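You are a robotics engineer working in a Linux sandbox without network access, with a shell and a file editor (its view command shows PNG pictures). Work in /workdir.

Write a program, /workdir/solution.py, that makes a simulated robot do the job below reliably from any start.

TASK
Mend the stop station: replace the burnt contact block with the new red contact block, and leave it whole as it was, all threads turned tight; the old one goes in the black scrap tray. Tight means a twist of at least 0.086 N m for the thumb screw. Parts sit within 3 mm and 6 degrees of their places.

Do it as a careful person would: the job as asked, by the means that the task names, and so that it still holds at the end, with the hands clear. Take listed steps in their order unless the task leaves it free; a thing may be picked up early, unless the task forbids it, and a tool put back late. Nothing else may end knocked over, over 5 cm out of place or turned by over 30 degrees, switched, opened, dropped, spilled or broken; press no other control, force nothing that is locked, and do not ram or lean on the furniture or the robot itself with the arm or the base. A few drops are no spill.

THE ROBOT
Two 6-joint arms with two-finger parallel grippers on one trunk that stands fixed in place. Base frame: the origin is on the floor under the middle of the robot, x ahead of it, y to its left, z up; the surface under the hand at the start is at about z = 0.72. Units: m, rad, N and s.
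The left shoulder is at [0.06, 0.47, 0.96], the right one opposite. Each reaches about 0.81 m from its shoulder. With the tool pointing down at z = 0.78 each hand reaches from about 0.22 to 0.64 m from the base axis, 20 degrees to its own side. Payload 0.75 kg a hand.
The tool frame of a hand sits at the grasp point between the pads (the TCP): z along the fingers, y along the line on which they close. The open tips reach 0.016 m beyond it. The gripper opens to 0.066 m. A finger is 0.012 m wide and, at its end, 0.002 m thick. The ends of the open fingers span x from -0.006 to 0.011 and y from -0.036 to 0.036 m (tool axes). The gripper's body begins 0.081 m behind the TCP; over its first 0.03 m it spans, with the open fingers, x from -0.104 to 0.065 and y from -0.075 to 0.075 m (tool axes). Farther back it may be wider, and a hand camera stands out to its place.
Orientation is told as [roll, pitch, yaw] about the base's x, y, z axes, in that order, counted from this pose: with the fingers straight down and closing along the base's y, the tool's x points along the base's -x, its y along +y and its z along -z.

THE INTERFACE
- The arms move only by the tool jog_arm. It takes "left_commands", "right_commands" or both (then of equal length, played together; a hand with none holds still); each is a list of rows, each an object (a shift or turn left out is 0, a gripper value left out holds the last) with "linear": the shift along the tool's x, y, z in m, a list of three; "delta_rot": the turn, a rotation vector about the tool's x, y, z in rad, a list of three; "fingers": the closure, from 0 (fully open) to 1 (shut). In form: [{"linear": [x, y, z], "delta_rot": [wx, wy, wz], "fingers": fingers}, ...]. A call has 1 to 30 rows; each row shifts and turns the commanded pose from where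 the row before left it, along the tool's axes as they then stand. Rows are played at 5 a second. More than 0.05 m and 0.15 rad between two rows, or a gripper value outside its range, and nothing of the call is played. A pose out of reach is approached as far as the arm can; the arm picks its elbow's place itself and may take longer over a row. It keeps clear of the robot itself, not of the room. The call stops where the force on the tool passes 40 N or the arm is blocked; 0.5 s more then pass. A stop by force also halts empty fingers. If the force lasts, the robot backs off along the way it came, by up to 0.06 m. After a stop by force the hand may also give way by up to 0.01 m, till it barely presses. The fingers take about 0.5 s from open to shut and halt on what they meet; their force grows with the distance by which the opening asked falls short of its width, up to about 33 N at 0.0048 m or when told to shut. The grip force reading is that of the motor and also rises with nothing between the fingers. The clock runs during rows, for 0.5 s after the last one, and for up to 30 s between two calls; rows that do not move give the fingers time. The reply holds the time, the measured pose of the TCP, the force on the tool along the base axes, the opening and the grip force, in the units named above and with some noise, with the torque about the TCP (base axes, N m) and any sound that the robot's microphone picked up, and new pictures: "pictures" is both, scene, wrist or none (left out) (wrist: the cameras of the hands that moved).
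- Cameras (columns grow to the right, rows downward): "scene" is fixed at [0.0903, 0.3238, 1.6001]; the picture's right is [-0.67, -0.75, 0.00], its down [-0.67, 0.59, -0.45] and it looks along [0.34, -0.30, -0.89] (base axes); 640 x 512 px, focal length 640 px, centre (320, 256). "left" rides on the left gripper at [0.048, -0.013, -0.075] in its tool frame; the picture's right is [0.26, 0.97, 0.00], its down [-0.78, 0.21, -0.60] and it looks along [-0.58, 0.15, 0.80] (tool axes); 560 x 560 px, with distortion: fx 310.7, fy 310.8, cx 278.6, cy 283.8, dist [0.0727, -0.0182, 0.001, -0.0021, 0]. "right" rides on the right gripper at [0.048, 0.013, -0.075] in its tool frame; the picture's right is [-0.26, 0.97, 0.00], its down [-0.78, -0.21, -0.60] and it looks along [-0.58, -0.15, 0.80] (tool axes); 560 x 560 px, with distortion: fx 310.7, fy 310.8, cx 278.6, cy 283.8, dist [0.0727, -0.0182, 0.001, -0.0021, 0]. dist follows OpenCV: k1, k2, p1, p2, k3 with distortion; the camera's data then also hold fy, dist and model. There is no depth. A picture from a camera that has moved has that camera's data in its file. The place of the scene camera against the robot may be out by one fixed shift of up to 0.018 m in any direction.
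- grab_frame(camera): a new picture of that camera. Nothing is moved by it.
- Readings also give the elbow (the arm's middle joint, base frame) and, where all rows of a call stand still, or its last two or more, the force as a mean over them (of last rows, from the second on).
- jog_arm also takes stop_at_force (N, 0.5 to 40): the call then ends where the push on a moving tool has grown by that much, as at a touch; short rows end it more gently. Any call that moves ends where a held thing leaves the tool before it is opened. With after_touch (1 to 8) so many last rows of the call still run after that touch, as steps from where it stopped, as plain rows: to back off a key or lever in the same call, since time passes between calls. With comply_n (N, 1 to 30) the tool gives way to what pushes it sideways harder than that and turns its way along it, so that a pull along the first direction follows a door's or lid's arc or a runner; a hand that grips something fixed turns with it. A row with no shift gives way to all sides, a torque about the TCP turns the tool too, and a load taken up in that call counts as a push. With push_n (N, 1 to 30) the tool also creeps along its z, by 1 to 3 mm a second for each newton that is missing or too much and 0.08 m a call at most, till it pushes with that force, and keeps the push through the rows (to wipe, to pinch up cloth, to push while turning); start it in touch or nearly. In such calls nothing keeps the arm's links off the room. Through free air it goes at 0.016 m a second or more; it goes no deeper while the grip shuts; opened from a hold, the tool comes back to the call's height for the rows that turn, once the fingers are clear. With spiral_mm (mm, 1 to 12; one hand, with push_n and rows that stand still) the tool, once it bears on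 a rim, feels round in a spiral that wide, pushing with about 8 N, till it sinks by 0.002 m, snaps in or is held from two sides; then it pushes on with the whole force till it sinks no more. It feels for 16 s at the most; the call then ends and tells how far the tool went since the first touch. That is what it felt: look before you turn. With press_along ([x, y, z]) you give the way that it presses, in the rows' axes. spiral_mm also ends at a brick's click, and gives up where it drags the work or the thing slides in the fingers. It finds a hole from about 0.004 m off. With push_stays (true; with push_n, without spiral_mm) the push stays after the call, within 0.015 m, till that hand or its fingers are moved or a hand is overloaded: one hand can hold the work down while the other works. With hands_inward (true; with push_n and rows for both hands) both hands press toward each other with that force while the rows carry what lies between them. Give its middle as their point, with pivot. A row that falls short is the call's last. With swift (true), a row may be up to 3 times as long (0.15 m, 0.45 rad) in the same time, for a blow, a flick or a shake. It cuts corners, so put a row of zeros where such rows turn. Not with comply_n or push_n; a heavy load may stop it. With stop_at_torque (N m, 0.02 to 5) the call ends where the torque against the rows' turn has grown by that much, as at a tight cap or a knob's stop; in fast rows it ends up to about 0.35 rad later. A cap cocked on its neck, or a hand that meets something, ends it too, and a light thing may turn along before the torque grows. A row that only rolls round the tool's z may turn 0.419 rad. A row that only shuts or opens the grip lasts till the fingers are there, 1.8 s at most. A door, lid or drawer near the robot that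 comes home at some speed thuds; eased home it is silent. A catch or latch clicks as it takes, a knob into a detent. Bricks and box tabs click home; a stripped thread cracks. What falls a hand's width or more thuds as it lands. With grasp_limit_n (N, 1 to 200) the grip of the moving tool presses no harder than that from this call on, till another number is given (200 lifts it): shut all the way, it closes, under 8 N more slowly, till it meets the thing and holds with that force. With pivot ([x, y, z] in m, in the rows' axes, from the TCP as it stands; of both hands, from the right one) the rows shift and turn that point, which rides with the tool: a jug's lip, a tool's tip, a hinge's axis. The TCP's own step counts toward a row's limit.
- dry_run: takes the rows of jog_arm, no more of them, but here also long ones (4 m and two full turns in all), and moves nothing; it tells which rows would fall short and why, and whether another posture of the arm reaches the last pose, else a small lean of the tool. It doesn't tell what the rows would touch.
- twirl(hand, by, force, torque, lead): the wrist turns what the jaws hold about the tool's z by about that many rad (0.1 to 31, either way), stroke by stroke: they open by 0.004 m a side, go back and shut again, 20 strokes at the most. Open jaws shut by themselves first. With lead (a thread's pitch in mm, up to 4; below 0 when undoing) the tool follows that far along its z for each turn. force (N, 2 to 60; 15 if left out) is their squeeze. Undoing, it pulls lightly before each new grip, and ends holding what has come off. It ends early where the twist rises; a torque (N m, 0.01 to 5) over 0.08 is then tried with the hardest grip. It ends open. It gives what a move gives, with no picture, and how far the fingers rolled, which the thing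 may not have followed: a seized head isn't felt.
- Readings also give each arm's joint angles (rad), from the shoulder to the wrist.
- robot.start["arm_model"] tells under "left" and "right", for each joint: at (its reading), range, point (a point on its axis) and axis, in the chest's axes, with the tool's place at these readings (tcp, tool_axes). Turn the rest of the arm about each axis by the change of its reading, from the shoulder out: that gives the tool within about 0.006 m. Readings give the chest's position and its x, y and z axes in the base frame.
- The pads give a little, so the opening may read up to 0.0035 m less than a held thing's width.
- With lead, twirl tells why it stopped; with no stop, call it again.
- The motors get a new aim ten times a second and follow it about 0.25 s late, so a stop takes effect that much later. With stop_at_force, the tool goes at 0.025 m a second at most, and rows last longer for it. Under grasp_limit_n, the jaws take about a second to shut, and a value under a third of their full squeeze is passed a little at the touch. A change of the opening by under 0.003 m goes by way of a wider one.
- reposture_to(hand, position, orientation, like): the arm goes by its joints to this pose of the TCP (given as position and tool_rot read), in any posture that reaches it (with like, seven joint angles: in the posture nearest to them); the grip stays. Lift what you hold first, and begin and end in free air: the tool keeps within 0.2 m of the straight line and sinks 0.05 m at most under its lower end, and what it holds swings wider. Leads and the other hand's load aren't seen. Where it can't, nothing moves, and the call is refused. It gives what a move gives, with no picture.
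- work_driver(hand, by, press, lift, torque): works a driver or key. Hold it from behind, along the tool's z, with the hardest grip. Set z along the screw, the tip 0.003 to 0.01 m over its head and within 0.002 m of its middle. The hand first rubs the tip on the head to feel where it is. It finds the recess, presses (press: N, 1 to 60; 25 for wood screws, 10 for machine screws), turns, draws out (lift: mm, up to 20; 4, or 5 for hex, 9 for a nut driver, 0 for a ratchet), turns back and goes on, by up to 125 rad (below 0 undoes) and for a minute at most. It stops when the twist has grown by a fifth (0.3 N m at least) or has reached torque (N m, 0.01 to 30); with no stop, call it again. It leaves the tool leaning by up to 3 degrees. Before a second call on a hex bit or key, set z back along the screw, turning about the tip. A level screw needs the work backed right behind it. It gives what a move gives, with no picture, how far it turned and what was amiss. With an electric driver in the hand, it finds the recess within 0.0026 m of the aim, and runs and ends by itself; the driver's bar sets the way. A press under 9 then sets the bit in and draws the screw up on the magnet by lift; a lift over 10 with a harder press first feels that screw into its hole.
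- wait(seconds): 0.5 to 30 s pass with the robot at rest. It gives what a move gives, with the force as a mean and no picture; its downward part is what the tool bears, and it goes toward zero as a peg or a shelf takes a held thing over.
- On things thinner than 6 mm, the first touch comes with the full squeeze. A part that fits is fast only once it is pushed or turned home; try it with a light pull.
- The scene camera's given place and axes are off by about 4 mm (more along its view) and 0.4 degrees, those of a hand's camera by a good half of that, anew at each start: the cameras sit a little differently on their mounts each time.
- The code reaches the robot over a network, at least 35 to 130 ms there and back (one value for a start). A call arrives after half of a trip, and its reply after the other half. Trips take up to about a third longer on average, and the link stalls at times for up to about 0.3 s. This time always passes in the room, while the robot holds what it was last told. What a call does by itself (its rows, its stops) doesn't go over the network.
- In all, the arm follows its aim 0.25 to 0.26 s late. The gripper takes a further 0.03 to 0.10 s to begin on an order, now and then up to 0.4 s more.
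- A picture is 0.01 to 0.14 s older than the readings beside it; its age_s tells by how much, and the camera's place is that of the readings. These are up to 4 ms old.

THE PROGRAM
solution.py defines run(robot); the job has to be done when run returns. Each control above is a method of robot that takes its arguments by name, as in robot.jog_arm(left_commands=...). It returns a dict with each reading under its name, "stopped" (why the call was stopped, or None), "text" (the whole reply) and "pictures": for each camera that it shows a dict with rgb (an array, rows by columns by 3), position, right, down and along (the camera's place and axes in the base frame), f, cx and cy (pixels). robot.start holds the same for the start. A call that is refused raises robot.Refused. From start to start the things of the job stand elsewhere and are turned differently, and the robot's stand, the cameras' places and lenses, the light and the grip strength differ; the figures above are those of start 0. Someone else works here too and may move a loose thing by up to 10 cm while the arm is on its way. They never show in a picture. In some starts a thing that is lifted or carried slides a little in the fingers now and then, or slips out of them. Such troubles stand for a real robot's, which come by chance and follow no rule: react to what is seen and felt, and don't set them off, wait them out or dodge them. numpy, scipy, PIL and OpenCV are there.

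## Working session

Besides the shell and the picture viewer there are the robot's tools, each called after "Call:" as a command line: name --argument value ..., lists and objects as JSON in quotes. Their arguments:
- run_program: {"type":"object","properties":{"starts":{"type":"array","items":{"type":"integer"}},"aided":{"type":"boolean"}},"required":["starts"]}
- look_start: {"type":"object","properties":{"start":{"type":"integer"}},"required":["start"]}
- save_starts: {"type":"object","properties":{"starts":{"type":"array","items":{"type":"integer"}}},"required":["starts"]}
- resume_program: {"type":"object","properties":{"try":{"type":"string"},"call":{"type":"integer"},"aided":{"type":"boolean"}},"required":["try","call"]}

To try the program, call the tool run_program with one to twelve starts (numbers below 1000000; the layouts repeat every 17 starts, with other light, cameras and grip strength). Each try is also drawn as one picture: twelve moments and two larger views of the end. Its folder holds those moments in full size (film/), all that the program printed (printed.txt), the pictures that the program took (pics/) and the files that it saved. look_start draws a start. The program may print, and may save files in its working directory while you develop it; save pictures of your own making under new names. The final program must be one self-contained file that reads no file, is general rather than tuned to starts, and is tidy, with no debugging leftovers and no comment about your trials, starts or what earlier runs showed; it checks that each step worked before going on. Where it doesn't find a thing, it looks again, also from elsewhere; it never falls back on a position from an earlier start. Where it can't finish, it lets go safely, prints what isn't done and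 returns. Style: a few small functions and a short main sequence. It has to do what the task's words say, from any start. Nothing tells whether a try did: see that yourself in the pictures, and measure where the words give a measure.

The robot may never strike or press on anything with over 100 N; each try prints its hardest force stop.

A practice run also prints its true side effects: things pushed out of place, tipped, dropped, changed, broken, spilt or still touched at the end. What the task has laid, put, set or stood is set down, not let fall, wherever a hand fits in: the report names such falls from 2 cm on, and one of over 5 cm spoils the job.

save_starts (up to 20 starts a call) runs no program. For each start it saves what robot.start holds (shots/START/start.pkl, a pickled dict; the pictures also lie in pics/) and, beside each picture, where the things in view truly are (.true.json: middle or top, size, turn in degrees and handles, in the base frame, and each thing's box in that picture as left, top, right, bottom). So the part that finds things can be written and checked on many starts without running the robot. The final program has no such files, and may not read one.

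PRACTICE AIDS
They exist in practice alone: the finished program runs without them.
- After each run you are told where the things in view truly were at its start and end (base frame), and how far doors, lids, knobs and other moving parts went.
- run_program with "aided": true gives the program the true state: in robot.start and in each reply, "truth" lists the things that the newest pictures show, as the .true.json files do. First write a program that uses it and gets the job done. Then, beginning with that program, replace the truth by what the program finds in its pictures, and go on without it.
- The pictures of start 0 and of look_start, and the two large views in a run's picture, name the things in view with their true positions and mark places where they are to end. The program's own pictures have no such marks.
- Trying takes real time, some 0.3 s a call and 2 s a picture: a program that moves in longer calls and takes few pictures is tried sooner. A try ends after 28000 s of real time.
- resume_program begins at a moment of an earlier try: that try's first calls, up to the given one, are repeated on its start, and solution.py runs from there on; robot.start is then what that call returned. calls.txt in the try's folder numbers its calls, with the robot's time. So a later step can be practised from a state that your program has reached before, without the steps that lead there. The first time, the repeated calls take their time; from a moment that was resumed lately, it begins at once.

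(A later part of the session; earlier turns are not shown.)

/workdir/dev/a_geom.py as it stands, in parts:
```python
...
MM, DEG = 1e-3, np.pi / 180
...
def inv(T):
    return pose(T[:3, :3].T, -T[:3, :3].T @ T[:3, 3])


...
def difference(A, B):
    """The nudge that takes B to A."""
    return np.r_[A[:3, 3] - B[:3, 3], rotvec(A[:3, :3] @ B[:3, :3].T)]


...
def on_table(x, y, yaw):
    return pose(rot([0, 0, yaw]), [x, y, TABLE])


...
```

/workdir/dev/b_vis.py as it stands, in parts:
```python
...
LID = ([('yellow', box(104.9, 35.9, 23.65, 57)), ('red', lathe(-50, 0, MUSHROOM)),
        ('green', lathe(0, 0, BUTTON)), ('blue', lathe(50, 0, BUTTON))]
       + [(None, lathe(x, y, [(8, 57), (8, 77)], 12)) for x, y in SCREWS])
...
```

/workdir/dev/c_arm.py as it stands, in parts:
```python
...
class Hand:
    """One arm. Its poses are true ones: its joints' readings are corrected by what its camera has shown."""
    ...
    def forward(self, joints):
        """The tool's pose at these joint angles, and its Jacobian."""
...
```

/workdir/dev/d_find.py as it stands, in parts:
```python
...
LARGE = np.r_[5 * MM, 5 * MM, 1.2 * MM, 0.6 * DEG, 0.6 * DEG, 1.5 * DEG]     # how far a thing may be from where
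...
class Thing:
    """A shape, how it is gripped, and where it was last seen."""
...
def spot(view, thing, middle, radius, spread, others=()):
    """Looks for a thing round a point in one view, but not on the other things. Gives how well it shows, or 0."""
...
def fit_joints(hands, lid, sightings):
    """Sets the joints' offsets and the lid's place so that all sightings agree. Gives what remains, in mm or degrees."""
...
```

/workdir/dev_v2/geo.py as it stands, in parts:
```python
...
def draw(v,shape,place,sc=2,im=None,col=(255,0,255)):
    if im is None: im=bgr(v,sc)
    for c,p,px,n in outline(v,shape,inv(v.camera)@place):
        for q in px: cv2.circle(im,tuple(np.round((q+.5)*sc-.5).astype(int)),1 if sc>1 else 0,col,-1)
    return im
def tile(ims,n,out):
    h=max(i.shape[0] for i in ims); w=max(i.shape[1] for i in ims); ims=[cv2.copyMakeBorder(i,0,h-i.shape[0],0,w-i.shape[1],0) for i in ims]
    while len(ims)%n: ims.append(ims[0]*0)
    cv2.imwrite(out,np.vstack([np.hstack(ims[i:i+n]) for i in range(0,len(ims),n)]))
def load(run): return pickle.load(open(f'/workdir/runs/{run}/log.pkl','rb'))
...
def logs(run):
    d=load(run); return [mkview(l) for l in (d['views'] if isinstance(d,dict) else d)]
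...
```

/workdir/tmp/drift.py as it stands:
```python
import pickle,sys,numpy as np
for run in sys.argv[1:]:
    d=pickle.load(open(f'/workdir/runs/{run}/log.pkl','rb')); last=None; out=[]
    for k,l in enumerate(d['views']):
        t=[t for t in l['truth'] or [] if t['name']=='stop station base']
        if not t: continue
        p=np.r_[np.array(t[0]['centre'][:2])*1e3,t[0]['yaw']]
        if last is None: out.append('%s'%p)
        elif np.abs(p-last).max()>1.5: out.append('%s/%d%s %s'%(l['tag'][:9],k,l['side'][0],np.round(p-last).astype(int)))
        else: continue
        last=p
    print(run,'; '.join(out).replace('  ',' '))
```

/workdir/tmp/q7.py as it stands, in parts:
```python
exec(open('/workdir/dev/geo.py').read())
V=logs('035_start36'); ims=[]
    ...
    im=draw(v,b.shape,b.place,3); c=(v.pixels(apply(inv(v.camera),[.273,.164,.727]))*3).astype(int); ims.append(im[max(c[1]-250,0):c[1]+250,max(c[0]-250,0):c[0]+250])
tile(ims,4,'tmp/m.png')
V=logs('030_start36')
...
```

Call:
run_program --starts '[242,245,248,250,254,243]' --aided true

```text
start 242: the program ran to its end; ended at 1840 s after 1021 calls; force stops 0; side effects: none; picture: runs/037_start242/film.png
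truly, at the start (base frame, m): stop station base middle [0.351, -0.022, 0.741], turned -138.0 degrees; stop station lid middle [0.344, -0.028, 0.764], turned -138.0 degrees; red contact block middle [0.406, 0.117, 0.735], turned 100.0 degrees; red button head middle [0.381, 0.006, 0.789], turned -138.0 degrees; green button head middle [0.344, -0.028, 0.784], turned -138.0 degrees; blue button head middle [0.307, -0.062, 0.784], turned -138.0 degrees; thumb screw middle [0.397, 0.055, 0.762], turned -138.0 degrees; thumb screw middle [0.432, 0.017, 0.762], turned -138.0 degrees; thumb screw middle [0.256, -0.073, 0.762], turned -138.0 degrees; thumb screw middle [0.291, -0.111, 0.762], turned -138.0 degrees; black scrap tray top [0.343, -0.195, 0.724], turned -81.0 degrees; screw stand middle [0.37, 0.195, 0.744], turned -90.0 degrees; black scrap tray middle [0.343, -0.195, 0.732], turned -81.0 degrees; tester lid clamp middle [0.621, -0.218, 0.817], turned to 90.0 degrees (shut 0.0, open 90.0); flash button middle [0.542, -0.09, 0.772], slid to -0.0 (shut 0.0, open 0.004); circuit board middle [0.53, 0.13, 0.729], turned -86.0 degrees
truly, at the end (base frame, m): stop station base middle [0.337, -0.014, 0.741], turned -129.0 degrees; stop station lid middle [0.332, -0.021, 0.764], turned -129.0 degrees; red button head middle [0.364, 0.018, 0.789], turned -129.0 degrees; green button head middle [0.332, -0.021, 0.784], turned -129.0 degrees; blue button head middle [0.3, -0.059, 0.784], turned -129.0 degrees; thumb screw middle [0.372, 0.069, 0.762], turned -167.0 degrees; thumb screw middle [0.412, 0.036, 0.762], turned -171.0 degrees; thumb screw middle [0.251, -0.078, 0.762], turned -171.0 degrees; thumb screw middle [0.292, -0.111, 0.762], turned -165.0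 degrees; burnt contact block middle [0.343, -0.195, 0.739], turned 133.0 degrees; black scrap tray top [0.343, -0.195, 0.724], turned -81.0 degrees; small white cup middle [0.53, 0.35, 0.759], turned -90.0 degrees; screw stand middle [0.37, 0.195, 0.744], turned -90.0 degrees; black scrap tray middle [0.343, -0.195, 0.732], turned -81.0 degrees; green cup nest middle [0.705, -0.615, 0.857], turned -90.0 degrees
truly, parts that move: tester lid clamp turns from 0 (shut) to 90 (open) degrees: 90 at the start, 90 to 90 on the way, 90 at the end; flash button slides from 0 (shut) to 4 (open) mm: -0 at the start, -0 to -0 on the way, -0 at the end; test button slides from 0 (shut) to 4 (open) mm: -0 at the start, -0 to -0 on the way, -0 at the end; tester lid turns from 0 (shut) to 100 (open) degrees: -0 at the start, -0 to -0 on the way, -0 at the end
Done.

start 245: the program ran to its end; ended at 386 s after 158 calls; force stops 0; side effects: none; picture: runs/037_start245/film.png
truly, at the start (base frame, m): stop station base middle [0.32, 0.157, 0.741], turned -87.0 degrees; stop station lid middle [0.321, 0.148, 0.764], turned -87.0 degrees; red contact block middle [0.3, -0.071, 0.735], turned -13.0 degrees; red button head middle [0.318, 0.198, 0.789], turned -87.0 degrees; green button head middle [0.321, 0.148, 0.784], turned -87.0 degrees; blue button head middle [0.324, 0.098, 0.784], turned -87.0 degrees; thumb screw middle [0.289, 0.241, 0.762], turned -87.0 degrees; thumb screw middle [0.341, 0.244, 0.762], turned -87.0 degrees; thumb screw middle [0.301, 0.052, 0.762], turned -87.0 degrees; thumb screw middle [0.352, 0.055, 0.762], turned -87.0 degrees; black scrap tray top [0.454, 0.105, 0.724], turned -31.0 degrees; screw stand middle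 [0.42, 0.345, 0.744], turned -90.0 degrees; circuit board middle [0.58, 0.28, 0.729], turned -86.0 degrees; black scrap tray middle [0.454, 0.105, 0.732], turned -31.0 degrees; test button middle [0.592, 0.11, 0.772], slid to -0.0 (shut 0.0, open 0.004); flash button middle [0.592, 0.06, 0.772], slid to -0.0 (shut 0.0, open 0.004)
truly, at the end (base frame, m): stop station base middle [0.32, 0.157, 0.741], turned -87.0 degrees; stop station lid middle [0.321, 0.148, 0.764], turned -87.0 degrees; red contact block middle [0.3, -0.071, 0.735], turned -13.0 degrees; red button head middle [0.318, 0.198, 0.789], turned -87.0 degrees; green button head middle [0.321, 0.148, 0.784], turned -87.0 degrees; blue button head middle [0.324, 0.098, 0.784], turned -87.0 degrees; thumb screw middle [0.289, 0.241, 0.762], turned -87.0 degrees; thumb screw middle [0.341, 0.244, 0.762], turned -87.0 degrees; thumb screw middle [0.301, 0.052, 0.762], turned -87.0 degrees; thumb screw middle [0.352, 0.055, 0.762], turned -87.0 degrees; black scrap tray top [0.454, 0.105, 0.724], turned -31.0 degrees; screw stand middle [0.42, 0.345, 0.744], turned -90.0 degrees; battery pack middle [0.62, 0.4, 0.731], turned -80.0 degrees; circuit board middle [0.58, 0.28, 0.729], turned -86.0 degrees
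truly, parts that move: test button slides from 0 (shut) to 4 (open) mm: -0 at the start, -0 to -0 on the way, -0 at the end; flash button slides from 0 (shut) to 4 (open) mm: -0 at the start, -0 to -0 on the way, -0 at the end; tester lid clamp turns from 0 (shut) to 90 (open) degrees: 90 at the start, 90 to 90 on the way, 90 at the end
Trouble: the views of the lid do not agree
Trouble: the views of the lid do not agree
Trouble: the views of the lid do not agree
Trouble: the views of the lid do not agree
Trouble: the views of the lid do not agree
Not done: find the station; find the new block and the tray; draw the station into reach; undo a screw; undo a screw; undo a screw; undo a screw; find room on the table; take the lid off; take the plate off; find the burnt block; pull the burnt block; put the burnt block in the tray; fit the new block; put the plate back; put the lid back; tighten a screw; tighten a screw; tighten a screw; tighten a screw; slide the station back

start 248: the program ran to its end; ended at 1943 s after 1045 calls; force stops 0; side effects: none; picture: runs/037_start248/film.png
truly, at the start (base frame, m): stop station base middle [0.393, 0.01, 0.741], turned -71.0 degrees; stop station lid middle [0.396, 0.001, 0.764], turned -71.0 degrees; red contact block middle [0.259, -0.221, 0.735], turned 104.0 degrees; red button head middle [0.38, 0.048, 0.789], turned -71.0 degrees; green button head middle [0.396, 0.001, 0.784], turned -71.0 degrees; blue button head middle [0.412, -0.046, 0.784], turned -71.0 degrees; thumb screw middle [0.341, 0.083, 0.762], turned -71.0 degrees; thumb screw middle [0.39, 0.099, 0.762], turned -71.0 degrees; thumb screw middle [0.402, -0.097, 0.762], turned -71.0 degrees; thumb screw middle [0.451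, -0.081, 0.762], turned -71.0 degrees; black scrap tray top [0.405, -0.192, 0.724], turned -104.0 degrees; screw stand middle [0.37, 0.195, 0.744], turned -90.0 degrees; black scrap tray middle [0.405, -0.192, 0.732], turned -104.0 degrees; test button middle [0.542, -0.04, 0.772], slid to -0.0 (shut 0.0, open 0.004); flash button middle [0.542, -0.09, 0.772], slid to -0.0 (shut 0.0, open 0.004); circuit board middle [0.53, 0.13, 0.729], turned -86.0 degrees
truly, at the end (base frame, m): stop station base middle [0.394, 0.005, 0.741], turned -72.0 degrees; stop station lid middle [0.397, -0.003, 0.764], turned -72.0 degrees; red button head middle [0.382, 0.045, 0.789], turned -72.0 degrees; green button head middle [0.397, -0.003, 0.784], turned -72.0 degrees; blue button head middle [0.412, -0.051, 0.784], turned -72.0 degrees; thumb screw middle [0.343, 0.079, 0.762], turned -103.0 degrees; thumb screw middle [0.393, 0.095, 0.762], turned -123.0 degrees; thumb screw middle [0.401, -0.102, 0.762], turned -109.0 degrees; thumb screw middle [0.451, -0.086, 0.762], turned -164.0 degrees; burnt contact block middle [0.405, -0.193, 0.739], turned 128.0 degrees; black scrap tray top [0.405, -0.192, 0.724], turned -104.0 degrees; small white cup middle [0.53, 0.35, 0.759], turned -90.0 degrees; water bottle middle [0.63, 0.51, 0.826], turned -70.0 degrees; screw stand middle [0.37, 0.195, 0.744], turned -90.0 degrees; black scrap tray middle [0.405, -0.192, 0.732], turned -104.0 degrees; green cup nest middle [0.705, -0.615, 0.857], turned -90.0 degrees
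truly, parts that move: test button slides from 0 (shut) to 4 (open) mm: -0 at the start, -0 to -0 on the way, -0 at the end; flash button slides from 0 (shut) to 4 (open) mm: -0 at the start, -0 to -0 on the way, -0 at the end; tester lid clamp turns from 0 (shut) to 90 (open) degrees: 90 at the start, 90 to 90 on the way, 90 at the end; tester lid turns from 0 (shut) to 100 (open) degrees: -0 at the start, -0 to -0 on the way, -0 at the end
Trouble: the plate jams on its way in
Done.

start 250: the program ran to its end; ended at 1628 s after 858 calls; force stops 0; side effects: none; picture: runs/037_start250/film.png
truly, at the start (base frame, m): stop station base middle [0.394, 0.137, 0.741], turned -107.0 degrees; stop station lid middle [0.391, 0.129, 0.764], turned -107.0 degrees; red contact block middle [0.36, -0.038, 0.735], turned 74.0 degrees; red button head middle [0.406, 0.177, 0.789], turned -107.0 degrees; green button head middle [0.391, 0.129, 0.784], turned -107.0 degrees; blue button head middle [0.376, 0.081, 0.784], turned -107.0 degrees; thumb screw middle [0.395, 0.227, 0.762], turned -107.0 degrees; thumb screw middle [0.444, 0.212, 0.762], turned -107.0 degrees; thumb screw middle [0.338, 0.046, 0.762], turned -107.0 degrees; thumb screw middle [0.388, 0.03, 0.762], turned -107.0 degrees; black scrap tray top [0.461, -0.104, 0.724], turned -112.0 degrees; screw stand middle [0.42, 0.295, 0.744], turned -90.0 degrees; black scrap tray middle [0.461, -0.104, 0.732], turned -112.0 degrees; flash button middle [0.592, 0.01, 0.772], slid to -0.0 (shut 0.0, open 0.004); test button middle [0.592, 0.06, 0.772], slid to -0.0 (shut 0.0, open 0.004); circuit board middle [0.58, 0.23, 0.729], turned -86.0 degrees
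truly, at the end (base frame, m): stop station base middle [0.378, 0.139, 0.741], turned -109.0 degrees; stop station lid middle [0.375, 0.131, 0.764], turned -109.0 degrees; red button head middle [0.391, 0.178, 0.789], turned -109.0 degrees; green button head middle [0.375, 0.131, 0.784], turned -109.0 degrees; blue button head middle [0.359, 0.083, 0.784], turned -109.0 degrees; thumb screw middle [0.381, 0.229, 0.762], turned -151.0 degrees; thumb screw middle [0.43, 0.212, 0.762], turned -153.0 degrees; thumb screw middle [0.32, 0.049, 0.762], turned -159.0 degrees; thumb screw middle [0.369, 0.032, 0.762], turned -151.0 degrees; burnt contact block middle [0.463, -0.1, 0.739], turned 133.0 degrees; black scrap tray top [0.461, -0.104, 0.724], turned -112.0 degrees; screw stand middle [0.42, 0.295, 0.744], turned -90.0 degrees; small white cup middle [0.58, 0.45, 0.759], turned -90.0 degrees; battery pack middle [0.62, 0.35, 0.731], turned -80.0 degrees
truly, parts that move: flash button slides from 0 (shut) to 4 (open) mm: -0 at the start, -0 to -0 on the way, -0 at the end; test button slides from 0 (shut) to 4 (open) mm: -0 at the start, -0 to -0 on the way, -0 at the end; tester lid clamp turns from 0 (shut) to 90 (open) degrees: 90 at the start, 90 to 90 on the way, 90 at the end; tester lid turns from 0 (shut) to 100 (open) degrees: -0 at the start, -0 to -0 on the way, -0 at the end; sprung pin bed slides from 0 (shut) to 1 (open) mm: -0 at the start, -0 to -0 on the way, -0 at the end
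Done.

start 254: the program ran to its end; ended at 1757 s after 946 calls; force stops 0; side effects: none; picture: runs/037_start254/film.png
truly, at the start (base frame, m): stop station base middle [0.407, 0.041, 0.741], turned -97.0 degrees; stop station lid middle [0.406, 0.032, 0.764], turned -97.0 degrees; red contact block middle [0.319, -0.095, 0.735], turned -65.0 degrees; red button head middle [0.412, 0.081, 0.789], turned -97.0 degrees; green button head middle [0.406, 0.032, 0.784], turned -97.0 degrees; blue button head middle [0.399, -0.018, 0.784], turned -97.0 degrees; thumb screw middle [0.392, 0.129, 0.762], turned -97.0 degrees; thumb screw middle [0.444, 0.123, 0.762], turned -97.0 degrees; thumb screw middle [0.368, -0.059, 0.762], turned -97.0 degrees; thumb screw middle [0.419, -0.066, 0.762], turned -97.0 degrees; black scrap tray top [0.406, -0.185, 0.724], turned -97.0 degrees; black scrap tray middle [0.406, -0.185, 0.732], turned -97.0 degrees; flash button middle [0.592, -0.09, 0.772], slid to -0.0 (shut 0.0, open 0.004); test button middle [0.592, -0.04, 0.772], slid to -0.0 (shut 0.0, open 0.004); tester lid clamp middle [0.671, -0.218, 0.817], turned to 90.0 degrees (shut 0.0, open 90.0); screw stand middle [0.42, 0.195, 0.744], turned -90.0 degrees
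truly, at the end (base frame, m): stop station base middle [0.408, 0.04, 0.741], turned -97.0 degrees; stop station lid middle [0.407, 0.031, 0.764], turned -97.0 degrees; red button head middle [0.414, 0.081, 0.789], turned -97.0 degrees; green button head middle [0.407, 0.031, 0.784], turned -97.0 degrees; blue button head middle [0.401, -0.018, 0.784], turned -97.0 degrees; thumb screw middle [0.394, 0.129, 0.762], turned -141.0 degrees; thumb screw middle [0.445, 0.122, 0.762], turned -145.0 degrees; thumb screw middle [0.369, -0.059, 0.762], turned -127.0 degrees; thumb screw middle [0.42, -0.066, 0.762], turned -141.0 degrees; burnt contact block middle [0.408, -0.184, 0.739], turned 129.0 degrees; black scrap tray top [0.407, -0.185, 0.724], turned -97.0 degrees; small white cup middle [0.58, 0.35, 0.759], turned -90.0 degrees; screw stand middle [0.42, 0.195, 0.744], turned -90.0 degrees; black scrap tray middle [0.407, -0.185, 0.732], turned -97.0 degrees
truly, parts that move: flash button slides from 0 (shut) to 4 (open) mm: -0 at the start, -0 to -0 on the way, -0 at the end; test button slides from 0 (shut) to 4 (open) mm: -0 at the start, -0 to -0 on the way, -0 at the end; tester lid clamp turns from 0 (shut) to 90 (open) degrees: 90 at the start, 90 to 90 on the way, 90 at the end; tester lid turns from 0 (shut) to 100 (open) degrees: -0 at the start, -0 to -0 on the way, -0 at the end
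Done.

start 243: the program ran to its end; ended at 814 s after 424 calls; force stops 0; side effects: none; picture: runs/037_start243/film.png
truly, at the start (base frame, m): stop station base middle [0.329, 0.149, 0.741], turned -91.0 degrees; stop station lid middle [0.329, 0.14, 0.764], turned -91.0 degrees; red contact block middle [0.262, 0.083, 0.735], turned 16.0 degrees; red button head middle [0.33, 0.19, 0.789], turned -91.0 degrees; green button head middle [0.329, 0.14, 0.784], turned -91.0 degrees; blue button head middle [0.328, 0.09, 0.784], turned -91.0 degrees; thumb screw middle [0.305, 0.236, 0.762], turned -91.0 degrees; thumb screw middle [0.357, 0.235, 0.762], turned -91.0 degrees; thumb screw middle [0.301, 0.046, 0.762], turned -91.0 degrees; thumb screw middle [0.353, 0.045, 0.762], turned -91.0 degrees; black scrap tray top [0.453, 0.026, 0.724], turned 56.0 degrees; black scrap tray middle [0.453, 0.026, 0.732], turned 56.0 degrees; screw stand middle [0.42, 0.395, 0.744], turned -90.0 degrees; flash button middle [0.592, 0.11, 0.772], slid to -0.0 (shut 0.0, open 0.004); circuit board middle [0.58, 0.33, 0.729], turned -86.0 degrees; test button middle [0.592, 0.16, 0.772], slid to -0.0 (shut 0.0, open 0.004)
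truly, at the end (base frame, m): stop station base middle [0.32, 0.158, 0.741], turned -93.0 degrees; stop station lid middle [0.397, 0.322, 0.742], turned -4.0 degrees; red contact block middle [0.262, 0.083, 0.735], turned 16.0 degrees; red contact block middle [0.321, 0.182, 0.739], turned -93.0 degrees; green contact block middle [0.319, 0.147, 0.739], turned -93.0 degrees; blue contact block middle [0.316, 0.099, 0.739], turned -93.0 degrees; red button head middle [0.347, 0.326, 0.767], turned -4.0 degrees; green button head middle [0.397, 0.322, 0.762], turned -4.0 degrees; blue button head middle [0.447, 0.319, 0.762], turned -4.0 degrees; thumb screw middle [0.3, 0.302, 0.75], turned -13.0 degrees; thumb screw middle [0.303, 0.354, 0.75], turned -9.0 degrees; thumb screw middle [0.49, 0.29, 0.75], turned -9.0 degrees; thumb screw middle [0.493, 0.342, 0.75], turned -4.0 degrees; burnt contact block middle [0.452, 0.025, 0.739], turned -138.0 degrees; black scrap tray top [0.455, 0.024, 0.724], turned 56.0 degrees; black scrap tray middle [0.455, 0.024, 0.732], turned 56.0 degrees
truly, parts that move: flash button slides from 0 (shut) to 4 (open) mm: -0 at the start, -0 to -0 on the way, -0 at the end; test button slides from 0 (shut) to 4 (open) mm: -0 at the start, -0 to -0 on the way, -0 at the end; tester lid clamp turns from 0 (shut) to 90 (open) degrees: 90 at the start, 90 to 90 on the way, 90 at the end; tester lid turns from 0 (shut) to 100 (open) degrees: -0 at the start, -0 to -0 on the way, -0 at the end
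Trouble: the left hand cannot reach [0.273 0.076 0.768]
Trouble: the left hand cannot reach [0.273 0.077 0.768]
Trouble: the left hand cannot reach [0.274 0.077 0.768]
Trouble: the left hand cannot reach [0.274 0.077 0.748]
Trouble: the left hand cannot reach [0.273 0.078 0.787]
Trouble: the left hand cannot reach [0.273 0.078 0.786]
Trouble: the left hand cannot reach [0.273 0.079 0.786]
Trouble: the left hand cannot reach [0.272 0.079 0.785]
Trouble: the left hand cannot reach [0.272 0.079 0.786]
Trouble: the left hand cannot reach [0.272 0.079 0.785]
Not done: fit the new block; put the plate back; put the lid back; tighten a screw; tighten a screw; tighten a screw; tighten a screw; slide the station back
```

```bash
cd /workdir; head -32 runs/037_start245/log.txt | cut -c1-170; echo; awk '/STEP 13/,0' runs/037_start243/log.txt | cut -c1-170 | head -30
```

```text
   0.0 STEP 0 calibrate [] real 1 cpu 2
   6.4   spot scene lid 0.9304204525932525 (array([0.319, 0.133, 0.718]), -87) 
  21.8   true_mount 0.92 [ 2.2 -1.6 -3. ]
  21.8   spot 0 lid 0.9639128177681807 (array([0.32 , 0.158, 0.715]), -83) true [0.321, 0.148, 0.764] -87.0 tilt 0 screw 0
  21.8   fit_joints 0.1 [ 0.  -0.1 -0.2  0.6 -0.8 -0. ] [-0. -0.  0.  0. -0.  0.]
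  28.3   true_mount 0.92 [ 0.   0.  -0.2]
  28.3   spot 1 lid 0.9265330286064647 (array([0.322, 0.142, 0.721]), -84) true [0.321, 0.148, 0.764] -87.0 tilt 0 screw 0
  28.3   fit_joints 1.5 [-0.   0.2 -0.5 -0.9 -1.6 -1.1] [-0. -0.  0.  0.  0.  0.]
  33.2   true_mount 0.83 [ 0.1 -0.1 -0.1]
  33.2   spot 2 lid 0.9940373793335173 (array([0.331, 0.151, 0.721]), -85) true [0.321, 0.148, 0.764] -87.0 tilt 0 screw 0
  33.2   fit_joints 1.4 [-0.   0.2 -0.5 -0.8 -1.8 -2.8] [ 0. -0. -0. -0. -0. -0.]
  37.2   true_mount 0.98 [-0.1  0.   0.1]
  37.2   spot 3 lid 0.9622678695894521 (array([0.332, 0.147, 0.72 ]), -86) true [0.321, 0.148, 0.764] -87.0 tilt 0 screw 0
  37.2   fit_joints 1.4 [-0.   0.2 -0.4 -0.7 -1.9 -2.9] [-0. -0. -0. -0. -0. -0.]
  41.3   true_mount 0.54 [ 0.1  0.  -0. ]
  41.3   spot 4 lid 0.9467028192870036 (array([0.33 , 0.147, 0.719]), -86) true [0.321, 0.148, 0.764] -87.0 tilt 0 screw 0
  41.3   fit_joints 1.3 [ 0.   0.1 -0.4 -0.7 -1.8 -2.8] [ 0. -0. -0. -0. -0.  0.]
  57.4   true_mount 0.79 [-0.4 -0.8 -1.4]
  57.4   spot 5 lid 0.8881426946857697 (array([0.321, 0.148, 0.709]), -88) true [0.321, 0.148, 0.764] -87.0 tilt 0 screw 0
  57.4   fit_joints 1.5 [ 1.8  0.1 -0.4 -0.7 -1.8 -2.9] [ 0.1 -0.7 -0.7 -0.4  2.2  0.1]
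  61.0   true_mount 0.85 [ 0. -0. -0.]
  61.0   spot 6 lid 0.9640967954377535 (array([0.321, 0.129, 0.722]), -89) true [0.321, 0.148, 0.764] -87.0 tilt 0 screw 0
  61.0   fit_joints 2.6 [ 0.6  0.1 -0.5 -0.7 -1.8 -2.4] [-1.2  0.2 -1.6  0.2  1.1 -4.3]
  65.8   true_mount 1.00 [-0.  0.  0.]
  65.8   spot 7 lid 0.9583303363453964 (array([0.323, 0.138, 0.726]), -85) true [0.321, 0.148, 0.764] -87.0 tilt 0 screw 0
  65.8   fit_joints 4.4 [ 0.5  0.1 -0.4 -0.7 -1.8 -2.8] [-0.2 -0.4  0.  -0.9 -0.5 -1.8]
  69.5   true_mount 0.75 [ 0. -0. -0.]
  69.5   spot 8 lid 0.9837524836281132 (array([0.327, 0.144, 0.723]), -87) true [0.321, 0.148, 0.764] -87.0 tilt 0 screw 0
  69.5   fit_joints 4.7 [ 0.6  0.1 -0.4 -0.7 -1.8 -2.8] [-0.2 -0.2 -0.2 -0.9 -0.3 -1.9]
  72.6   true_mount 0.75 [ 0.  -0.1 -0. ]
  72.6   spot 9 lid 0.9249198303704557 (array([0.328, 0.143, 0.722]), -87) true [0.321, 0.148, 0.764] -87.0 tilt 0 screw 0
  72.6   fit_joints 5.1 [ 0.6  0.1 -0.4 -0.7 -1.8 -2.8] [-0.2 -0.2 -0.1 -0.9 -0.4 -1.8]

 757.4 STEP 13 fit_new [] real 789 cpu 42
 765.7   look 77 l new block 0.96 [ 1.2 -0.4 -0.4  0.  -0.   0.4] at [0.273 0.079 0.719] 16 true [0.262, 0.083, 0.735] 16.0 tilt 0
 765.7 TROUBLE the left hand cannot reach [0.273 0.076 0.768]
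 775.5   look 78 l new block 0.97 [ 0.1  0.   0.  -0.   0.  -0.1] at [0.273 0.079 0.719] 16 true [0.262, 0.083, 0.735] 16.0 tilt 0
 775.5 TROUBLE the left hand cannot reach [0.273 0.077 0.768]
 785.6   look 79 l new block 0.97 [ 0.3  0.1  0.   0.  -0.  -0.1] at [0.273 0.079 0.719] 16 true [0.262, 0.083, 0.735] 16.0 tilt 0
 785.6 TROUBLE the left hand cannot reach [0.274 0.077 0.768]
 795.5   look 80 l new block 0.97 [ 0.1  0.  -0.1 -0.   0.   0.1] at [0.273 0.079 0.719] 16 true [0.262, 0.083, 0.735] 16.0 tilt 0
 797.9   look 81 l new block 0.89 [-0.  -0.1 -0.2  0.   0.  -0. ] at [0.273 0.079 0.719] 16 true [0.262, 0.083, 0.735] 16.0 tilt 0
 797.9 TROUBLE the left hand cannot reach [0.274 0.077 0.748]
 800.6 TROUBLE the left hand cannot reach [0.273 0.078 0.787]
 800.6 STEP 14 leave [] real 822 cpu 44
 803.4 TROUBLE the left hand cannot reach [0.273 0.078 0.786]
 805.9 TROUBLE the left hand cannot reach [0.273 0.079 0.786]
 808.6 TROUBLE the left hand cannot reach [0.272 0.079 0.785]
 811.1 TROUBLE the left hand cannot reach [0.272 0.079 0.786]
 813.5 TROUBLE the left hand cannot reach [0.272 0.079 0.785]
 813.5 END real 830 cpu 45
```

```bash
cd /workdir; cat > tmp/ins.sh <<'E'
for d in "$@"; do echo "== $d"; awk '/STEP 13/,/STEP 16/' $d/log.txt | grep -E "STEP|move|press|TROUBLE" | sed -e 's/^ *[0-9.]* *//' | awk '/^STEP/{printf "\n%s:", $3; next} /^move/{gsub(/[\[\],]/," "); printf " (%s %s %s)", $2,$3,$4; next} /^TROUBLE/{printf " JAM\n   "; next} /^press/{printf " press z %s", $NF}'; echo; done
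E
sh tmp/ins.sh runs/037_start{242,248,250,254}; python3 tmp/drift.py 037_start{242,248,250,254,243}; grep -E "pull_tight" runs/037_start248/log.txt | awk '{printf "%s ",$3}'
```

```text
== runs/037_start242

fit_new: (0.9 -0.5 2.3) (-0.3 1.4 -1.5) (-0.3 1.5 -0.3) (0.1 0.4 -1.) (0.2 -0.1 1.7) (-0. 0.2 -0.1) (0.1 -0.7 -0.2) press z 4.7
fit_plate: (0.2 0.3 -0.5) (0.1 0.7 -1.4) (-0.2 1. -1.) (-0.3 1. -1.) (-0.1 0.3 -0.5) (-0.1 0.3 0.9) (0.3 0.3 -0.7) (0.7 -0.8 0.7) press z 0.2
fit_lid: (0.4 -1. -1.2) (-0.9 2.1 -2.4) (-0.2 -1.4 3.3) (0.5 -1.6 0.7) (-0.6 -0.2 -2.4) (0.1 -0.5 -1.1) (-0.5 0.4 -2.1) (-0.6 0.6 -1.1) (-0.7 0.7 0.4) (1.3 -2.2 1.9) (1.3 -1.7 -0.3) press z 0.1
tighten:
== runs/037_start248

fit_new: press z -0.5 (0.1 -0.6 0.4) (0.3 -0.4 -0.8) (-0.1 -1.2 0.2) (-0.4 1.6 -0.8) (0.3 0. -1.7) (0.3 0.3 -1.1) (0.2 0.9 -0.6) press z 3.4
fit_plate: (0.9 -1.3 0.9) (-0.8 0.9 -2.6) (0.6 0.1 0.4) (0.8 0.1 2.3) (1.8 -1.2 3.7) (1.8 -1.2 3.7) (1.8 -1.3 3.6) (1.8 -1.3 3.5) JAM
    (-0.8 1.2 -3.1) (-1.3 -0.6 0.) (-0.7 0.2 0.6) (-0.7 1. -3.3) (-0.2 0.1 -0.5) (-1.1 1.2 -1.3) (-0.9 0.7 0.2) (-0.9 0.5 0.4) press z 0.3
fit_lid: (0.8 -1.2 2.8) (0.2 -0.1 -1.2) (-0.1 1.2 -2.1) (0.6 -1. 2.7) (0.3 0.3 -2.3) (-0.2 -0.8 1.8) (-0.2 0.8 -2.1) (0.4 0.4 -1.6) (0.5 0.3 0.1) (0.2 -0.3 1.1) (0.1 -0.7 0.) (0.2 -0.7 1.) press z -0.3
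tighten:
== runs/037_start250

fit_new: (0.3 -0.9 -0.6) (-0.7 -1.1 -0.5) (-0.4 0.1 -0.3) (0.5 -0.5 -0.3) (0. -0.3 -0.3) (-0.3 -0.1 -0.7) (0.6 -0.2 0.4) press z 3.8
fit_plate: (0.5 0.4 -1.) (-0.4 0.7 -1.3) (-0.7 -0.1 0.2) (0.4 -0.8 1.4) (0.6 -0.4 2.5) (0.3 0.1 -2.8) (0.6 -0.1 0.1) (0.7 -0.6 0.2) press z -0.6
fit_lid: (-0.4 0.5 -1.3) (0. 1. 0.2) (-0.1 -0. 1.2) (0.1 -0.3 0.7) (-0. 0.5 0.1) (-0.1 -0.2 -0.2) (-0.3 -0.1 0.3) (-0.5 -0. -0.4) (-0.4 0.1 -0.1) (-0.3 -0. 1.2) press z -0.4
tighten:
== runs/037_start254

fit_new: press z -0.7 (-1. 0.3 -2.4) (-0. -1.3 0.2) (-0.9 0.1 -1.6) (0.7 -1.2 -1.6) (-0.1 -0.4 -1.1) (-0.3 -0.1 0.4) (0.3 -0.1 0.6) press z 3.2
fit_plate: (0.3 0.8 -1.1) (0.6 0.1 1.) (0.4 -1.3 2.3) (-0.4 0.4 -0.4) (0.1 0.5 -1.1) (-0.4 1. -1.9) (-0.3 0. 0.7) (-0.1 -0.3 0.2) press z 0.3
fit_lid: (-0.2 -0.5 -0.5) (0.1 0.1 1.1) (-0.1 -0.5 -0.4) (0.1 0.3 -1.1) (-0.1 0.5 0.6) (-0.4 -0.3 -0.1) (-0.2 -0.6 1.7) (0.4 -0.3 -2.1) (-0. -0.3 -1.5) (-0.1 -0. -0.2) press z 0.0
tighten:
037_start242 [ 351. -22. -138.]; draw_stat/20l [4 7 4]; undo/25l [-2 2 2]; undo/33l [-1 2 1]; undo/38l [2 1 0]; undo/54r [-3 -3 1]; lay_aside/69l [-1 2 0]; fit_plate/104l [ 2 -1 0]; fit_lid/110l [ 2 -3 0]; tighten/114l [-2 1 1]; tighten/117l [-2 2 1]; tighten/123l [-2 1 1]; tighten/131l [0 2 0]; tighten/140r [-2 -1 0]; tighten/143r [-2 -1 -1]; tighten/147r [-2 0 -1]; tighten/150r [-2 -2 0]; tighten/151r [-2 0 0]
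037_start248 [393. 10. -71.]; draw_stat/20l [-17  7  0]; undo/27l [-1 2 0]; undo/43r [-2 0 0]; undo/49r [-1 -2 -1]; undo/55r [-2 -2 -2]; undo/56r [-2 -1 -1]; tighten/120l [-2 0 0]; tighten/122l [0 2 0]; tighten/125l [ 2 2 -1]; tighten/130l [ 1 2 -1]; tighten/145r [-1 2 -1]; tighten/150r [-2 1 -1]; slide_sta/161l [ 28 -18  7]
037_start250 [ 394. 137. -107.]; undo/38l [ 0 -2 -1]; lay_aside/60l [-3 1 -1]; pull_burn/73l [0 2 0]; fit_lid/101l [-2 1 1]; tighten/107l [-1 2 0]; tighten/114l [-2 0 1]; tighten/119l [-2 1 2]; tighten/125l [-2 1 -2]; tighten/130l [-1 -5 0]; tighten/137l [-2 0 -1]
037_start254 [407. 41. -97.]; undo/16l [-2 0 1]; undo/24l [-2 1 1]; undo/40r [-2 0 -1]; undo/44r [-1 -2 0]; undo/45r [-2 -2 -1]; undo/50r [-1 -2 0]; lay_aside/60l [-3 2 0]; pull_burn/74l [-2 2 0]; tighten/114l [-2 0 1]; tighten/122l [1 2 0]; tighten/132r [-2 1 0]; tighten/137r [-2 0 -1]; tighten/143r [-2 -2 -1]; tighten/147r [-2 -1 -1]; slide_sta/152l [25 0 2]
037_start243 [329. 149. -91.]; undo/34l [-2 2 0]; undo/38l [-2 1 0]; undo/44l [-2 1 -1]; undo/46l [-2 2 -2]; pull_burn/71l [-1 2 0]
0.243 0.092 0.140 0.143 
```

```bash
cd /workdir; awk '/STEP 18/,/STEP 19/' runs/037_start248/log.txt | cut -c1-170 | tail -22; cat > tmp/q9.py <<'E'
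exec(open('/workdir/dev/geo.py').read())
d=load('037_start245'); V=logs('037_start245')
class R: start=d['start']
H={s:Hand(R,s) for s in('left','right')}; hands=[H['left'],H['right']]
lid=Thing('lid', LID, LARGE, period=2 * np.pi); S=[]; ims=[]
rough=np.r_[8 * MM, 8 * MM, 10 * MM, 5 * DEG, 5 * DEG, 3 * DEG]
F={}
for k,sh,pl,p,s,sp,nc in d['fits']: F[k]=p
lid.place=on_table(.32,.148,-87*DEG)
for k in range(10):
    v=V[k]; h=H[v.side]; h.mount=V[4 if k<5 else 9].info['mount']
    spot(v,lid,lid.place[:3,3],.12,rough); S.append((h,v.info['joints'],inv(v.camera)@lid.place)); ims.append(draw(v,LID,lid.place,1))
print(fit_joints(hands,lid,S))
for h,j,seen in S: print(h.side,np.round(j,2),np.round(difference(h.forward(j+h.offsets)[0]@h.mount@seen,lid.place)/np.repeat([MM,DEG],3),1))
tile(ims[5:],3,'tmp/m.png')
E
OMP_NUM_THREADS=1 python3 tmp/q9.py; grep -h fit_joints runs/037_start245/log.txt | awk '{printf "%s ",$3}'; echo; for d in runs/02[67]* runs/030* runs/037*; do grep fit_joints $d/log.txt | head -10 | awk 'NR==5||NR==10{printf "%s ",$3}'; echo -n "| "; done
```

```text
1658.5     twist [0.31, -0.21, 0.0] gap 14.6 grip 33
1662.2   stroke 5.50
1663.2   look 141 r lid 0.91 [-0.6 -0.2 -0.2 -0.  -0.  -0.3] at [0.374 0.007 0.72 ] -78 true [0.371, 0.012, 0.764] -78.0 tilt 0 screw 91
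1672.5     twist [0.27, 0.02, -0.01] gap 14.7 grip 32
1676.3   stroke 5.49
1677.2   look 142 r lid 1.00 [-0.7  0.1  0.   0.   0.1 -0.4] at [0.374 0.008 0.72 ] -78 true [0.37, 0.012, 0.764] -78.0 tilt 0 screw 137
1685.3     twist [0.32, -0.03, 0.0] gap 14.4 grip 33
1689.0   stroke 5.50
1690.0   look 143 r lid 1.00 [-0.6 -0.1  0.2 -0.   0.  -0.2] at [0.373 0.007 0.72 ] -78 true [0.369, 0.013, 0.764] -78.0 tilt 0 screw -178
1694.9     twist [0.09, 0.09, 0.05] gap 14.4 grip 33
1699.0   stroke 5.48
1700.0   look 144 r lid 1.00 [ 0.1  0.1 -0.2  0.   0.   0.1] at [0.373 0.008 0.72 ] -78 true [0.37, 0.013, 0.764] -78.0 tilt 0 screw -133
1704.7     twist [-0.27, 0.2, 0.01] gap 14.8 grip 32
1708.4   stroke 5.49
1709.4   look 145 r lid 1.00 [ 0.2  0.3 -0.  -0.  -0.   0.1] at [0.373 0.008 0.72 ] -78 true [0.37, 0.013, 0.764] -78.0 tilt 0 screw -87
1715.6     twist [-0.18, 0.19, 0.05] gap 14.4 grip 34
1719.4   stroke 5.49
1720.4   look 146 r lid 1.00 [-0.   0.3 -0.1 -0.1  0.  -0.1] at [0.373 0.008 0.72 ] -78 true [0.369, 0.013, 0.764] -78.0 tilt 0 screw -42
1734.7   pull_tight 0.140
1742.0   look 147 r lid 0.89 [ 0.8  0.9 -0.3  0.2 -0.4  0. ] at [0.374 0.009 0.72 ] -78 true [0.369, 0.014, 0.764] -78.0 tilt 0 screw -91
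1742.0   screw_rise 0.25 view 147
1742.0 STEP 19 tighten [(95, -26)] real 1769 cpu 64
5.036138449849265
left [ 0.89  0.19  1.64 -0.01  1.41 -0.02] [ 0.4 -0.1 -0.1 -0.1 -1.1  0.1]
left [ 0.52 -0.38  2.13  0.16  1.24 -0.78] [-0.6 -0.8  0.3  0.7 -0.7 -0. ]
left [0.92 0.18 1.66 0.08 1.36 1.26] [ 0.4  1.  -0.2 -0.1 -0.5  0. ]
left [ 0.91 -0.01  2.19 -0.05  0.81  0.34] [ 0.7  0.1  0.3 -0.1 -0.3  0. ]
left [ 0.89  0.45  1.61 -0.1   1.23 -0.67] [-1.  -0.2 -0.3  0.1  0.4  0.3]
right [ 1.13  0.79  0.65  0.    1.61 -0.03] [ 1.9  5.  -4.6  3.  -1.1  0.3]
right [ 1.3   0.37  1.27 -0.11  1.29  0.5 ] [ 1.5 -0.4 -0.3  0.6 -0.4 -0.3]
right [ 1.04  0.88  0.48  0.08  1.68 -0.54] [-2.4 -2.8  1.6 -0.4  0.5 -0.1]
right [ 1.1   0.83  0.86  0.08  1.28 -0.26] [-0.9 -0.7  1.5 -0.   0.  -0.1]
right [ 1.19  1.05  0.46 -0.03  1.52  0.32] [-0.1 -1.1  1.6  0.  -0.  -0.3]
0.1 1.5 1.4 1.4 1.3 1.5 2.6 4.4 4.7 5.1 0.1 1.1 1.5 1.5 1.4 1.5 2.9 4.9 5.3 0.1 0.8 1.3 1.4 1.3 1.5 2.7 4.8 5.2 0.1 0.8 1.3 1.4 1.3 1.5 2.6 4.3 4.8 5.2 0.1 1.2 1.3 1.4 1.3 1.4 2.7 4.6 5.3 
0.8 1.6 | 1.1 2.0 | 1.3 1.4 | 1.1 1.4 | 1.1 1.1 | 1.0 1.2 | 0.3 2.9 | 1.2 1.2 | 1.1 1.1 | 0.8 1.3 | 1.3 1.3 | 0.6 2.8 | 0.7 0.9 | 0.9 0.9 | 1.0 1.2 | 1.0 1.0 | 1.1 1.1 | 1.0 1.1 | 1.1 1.1 | 1.2 1.3 | 0.7 3.6 | 1.3 5.1 | 1.1 1.4 | 0.9 0.9 | 0.6 0.8 | 
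```

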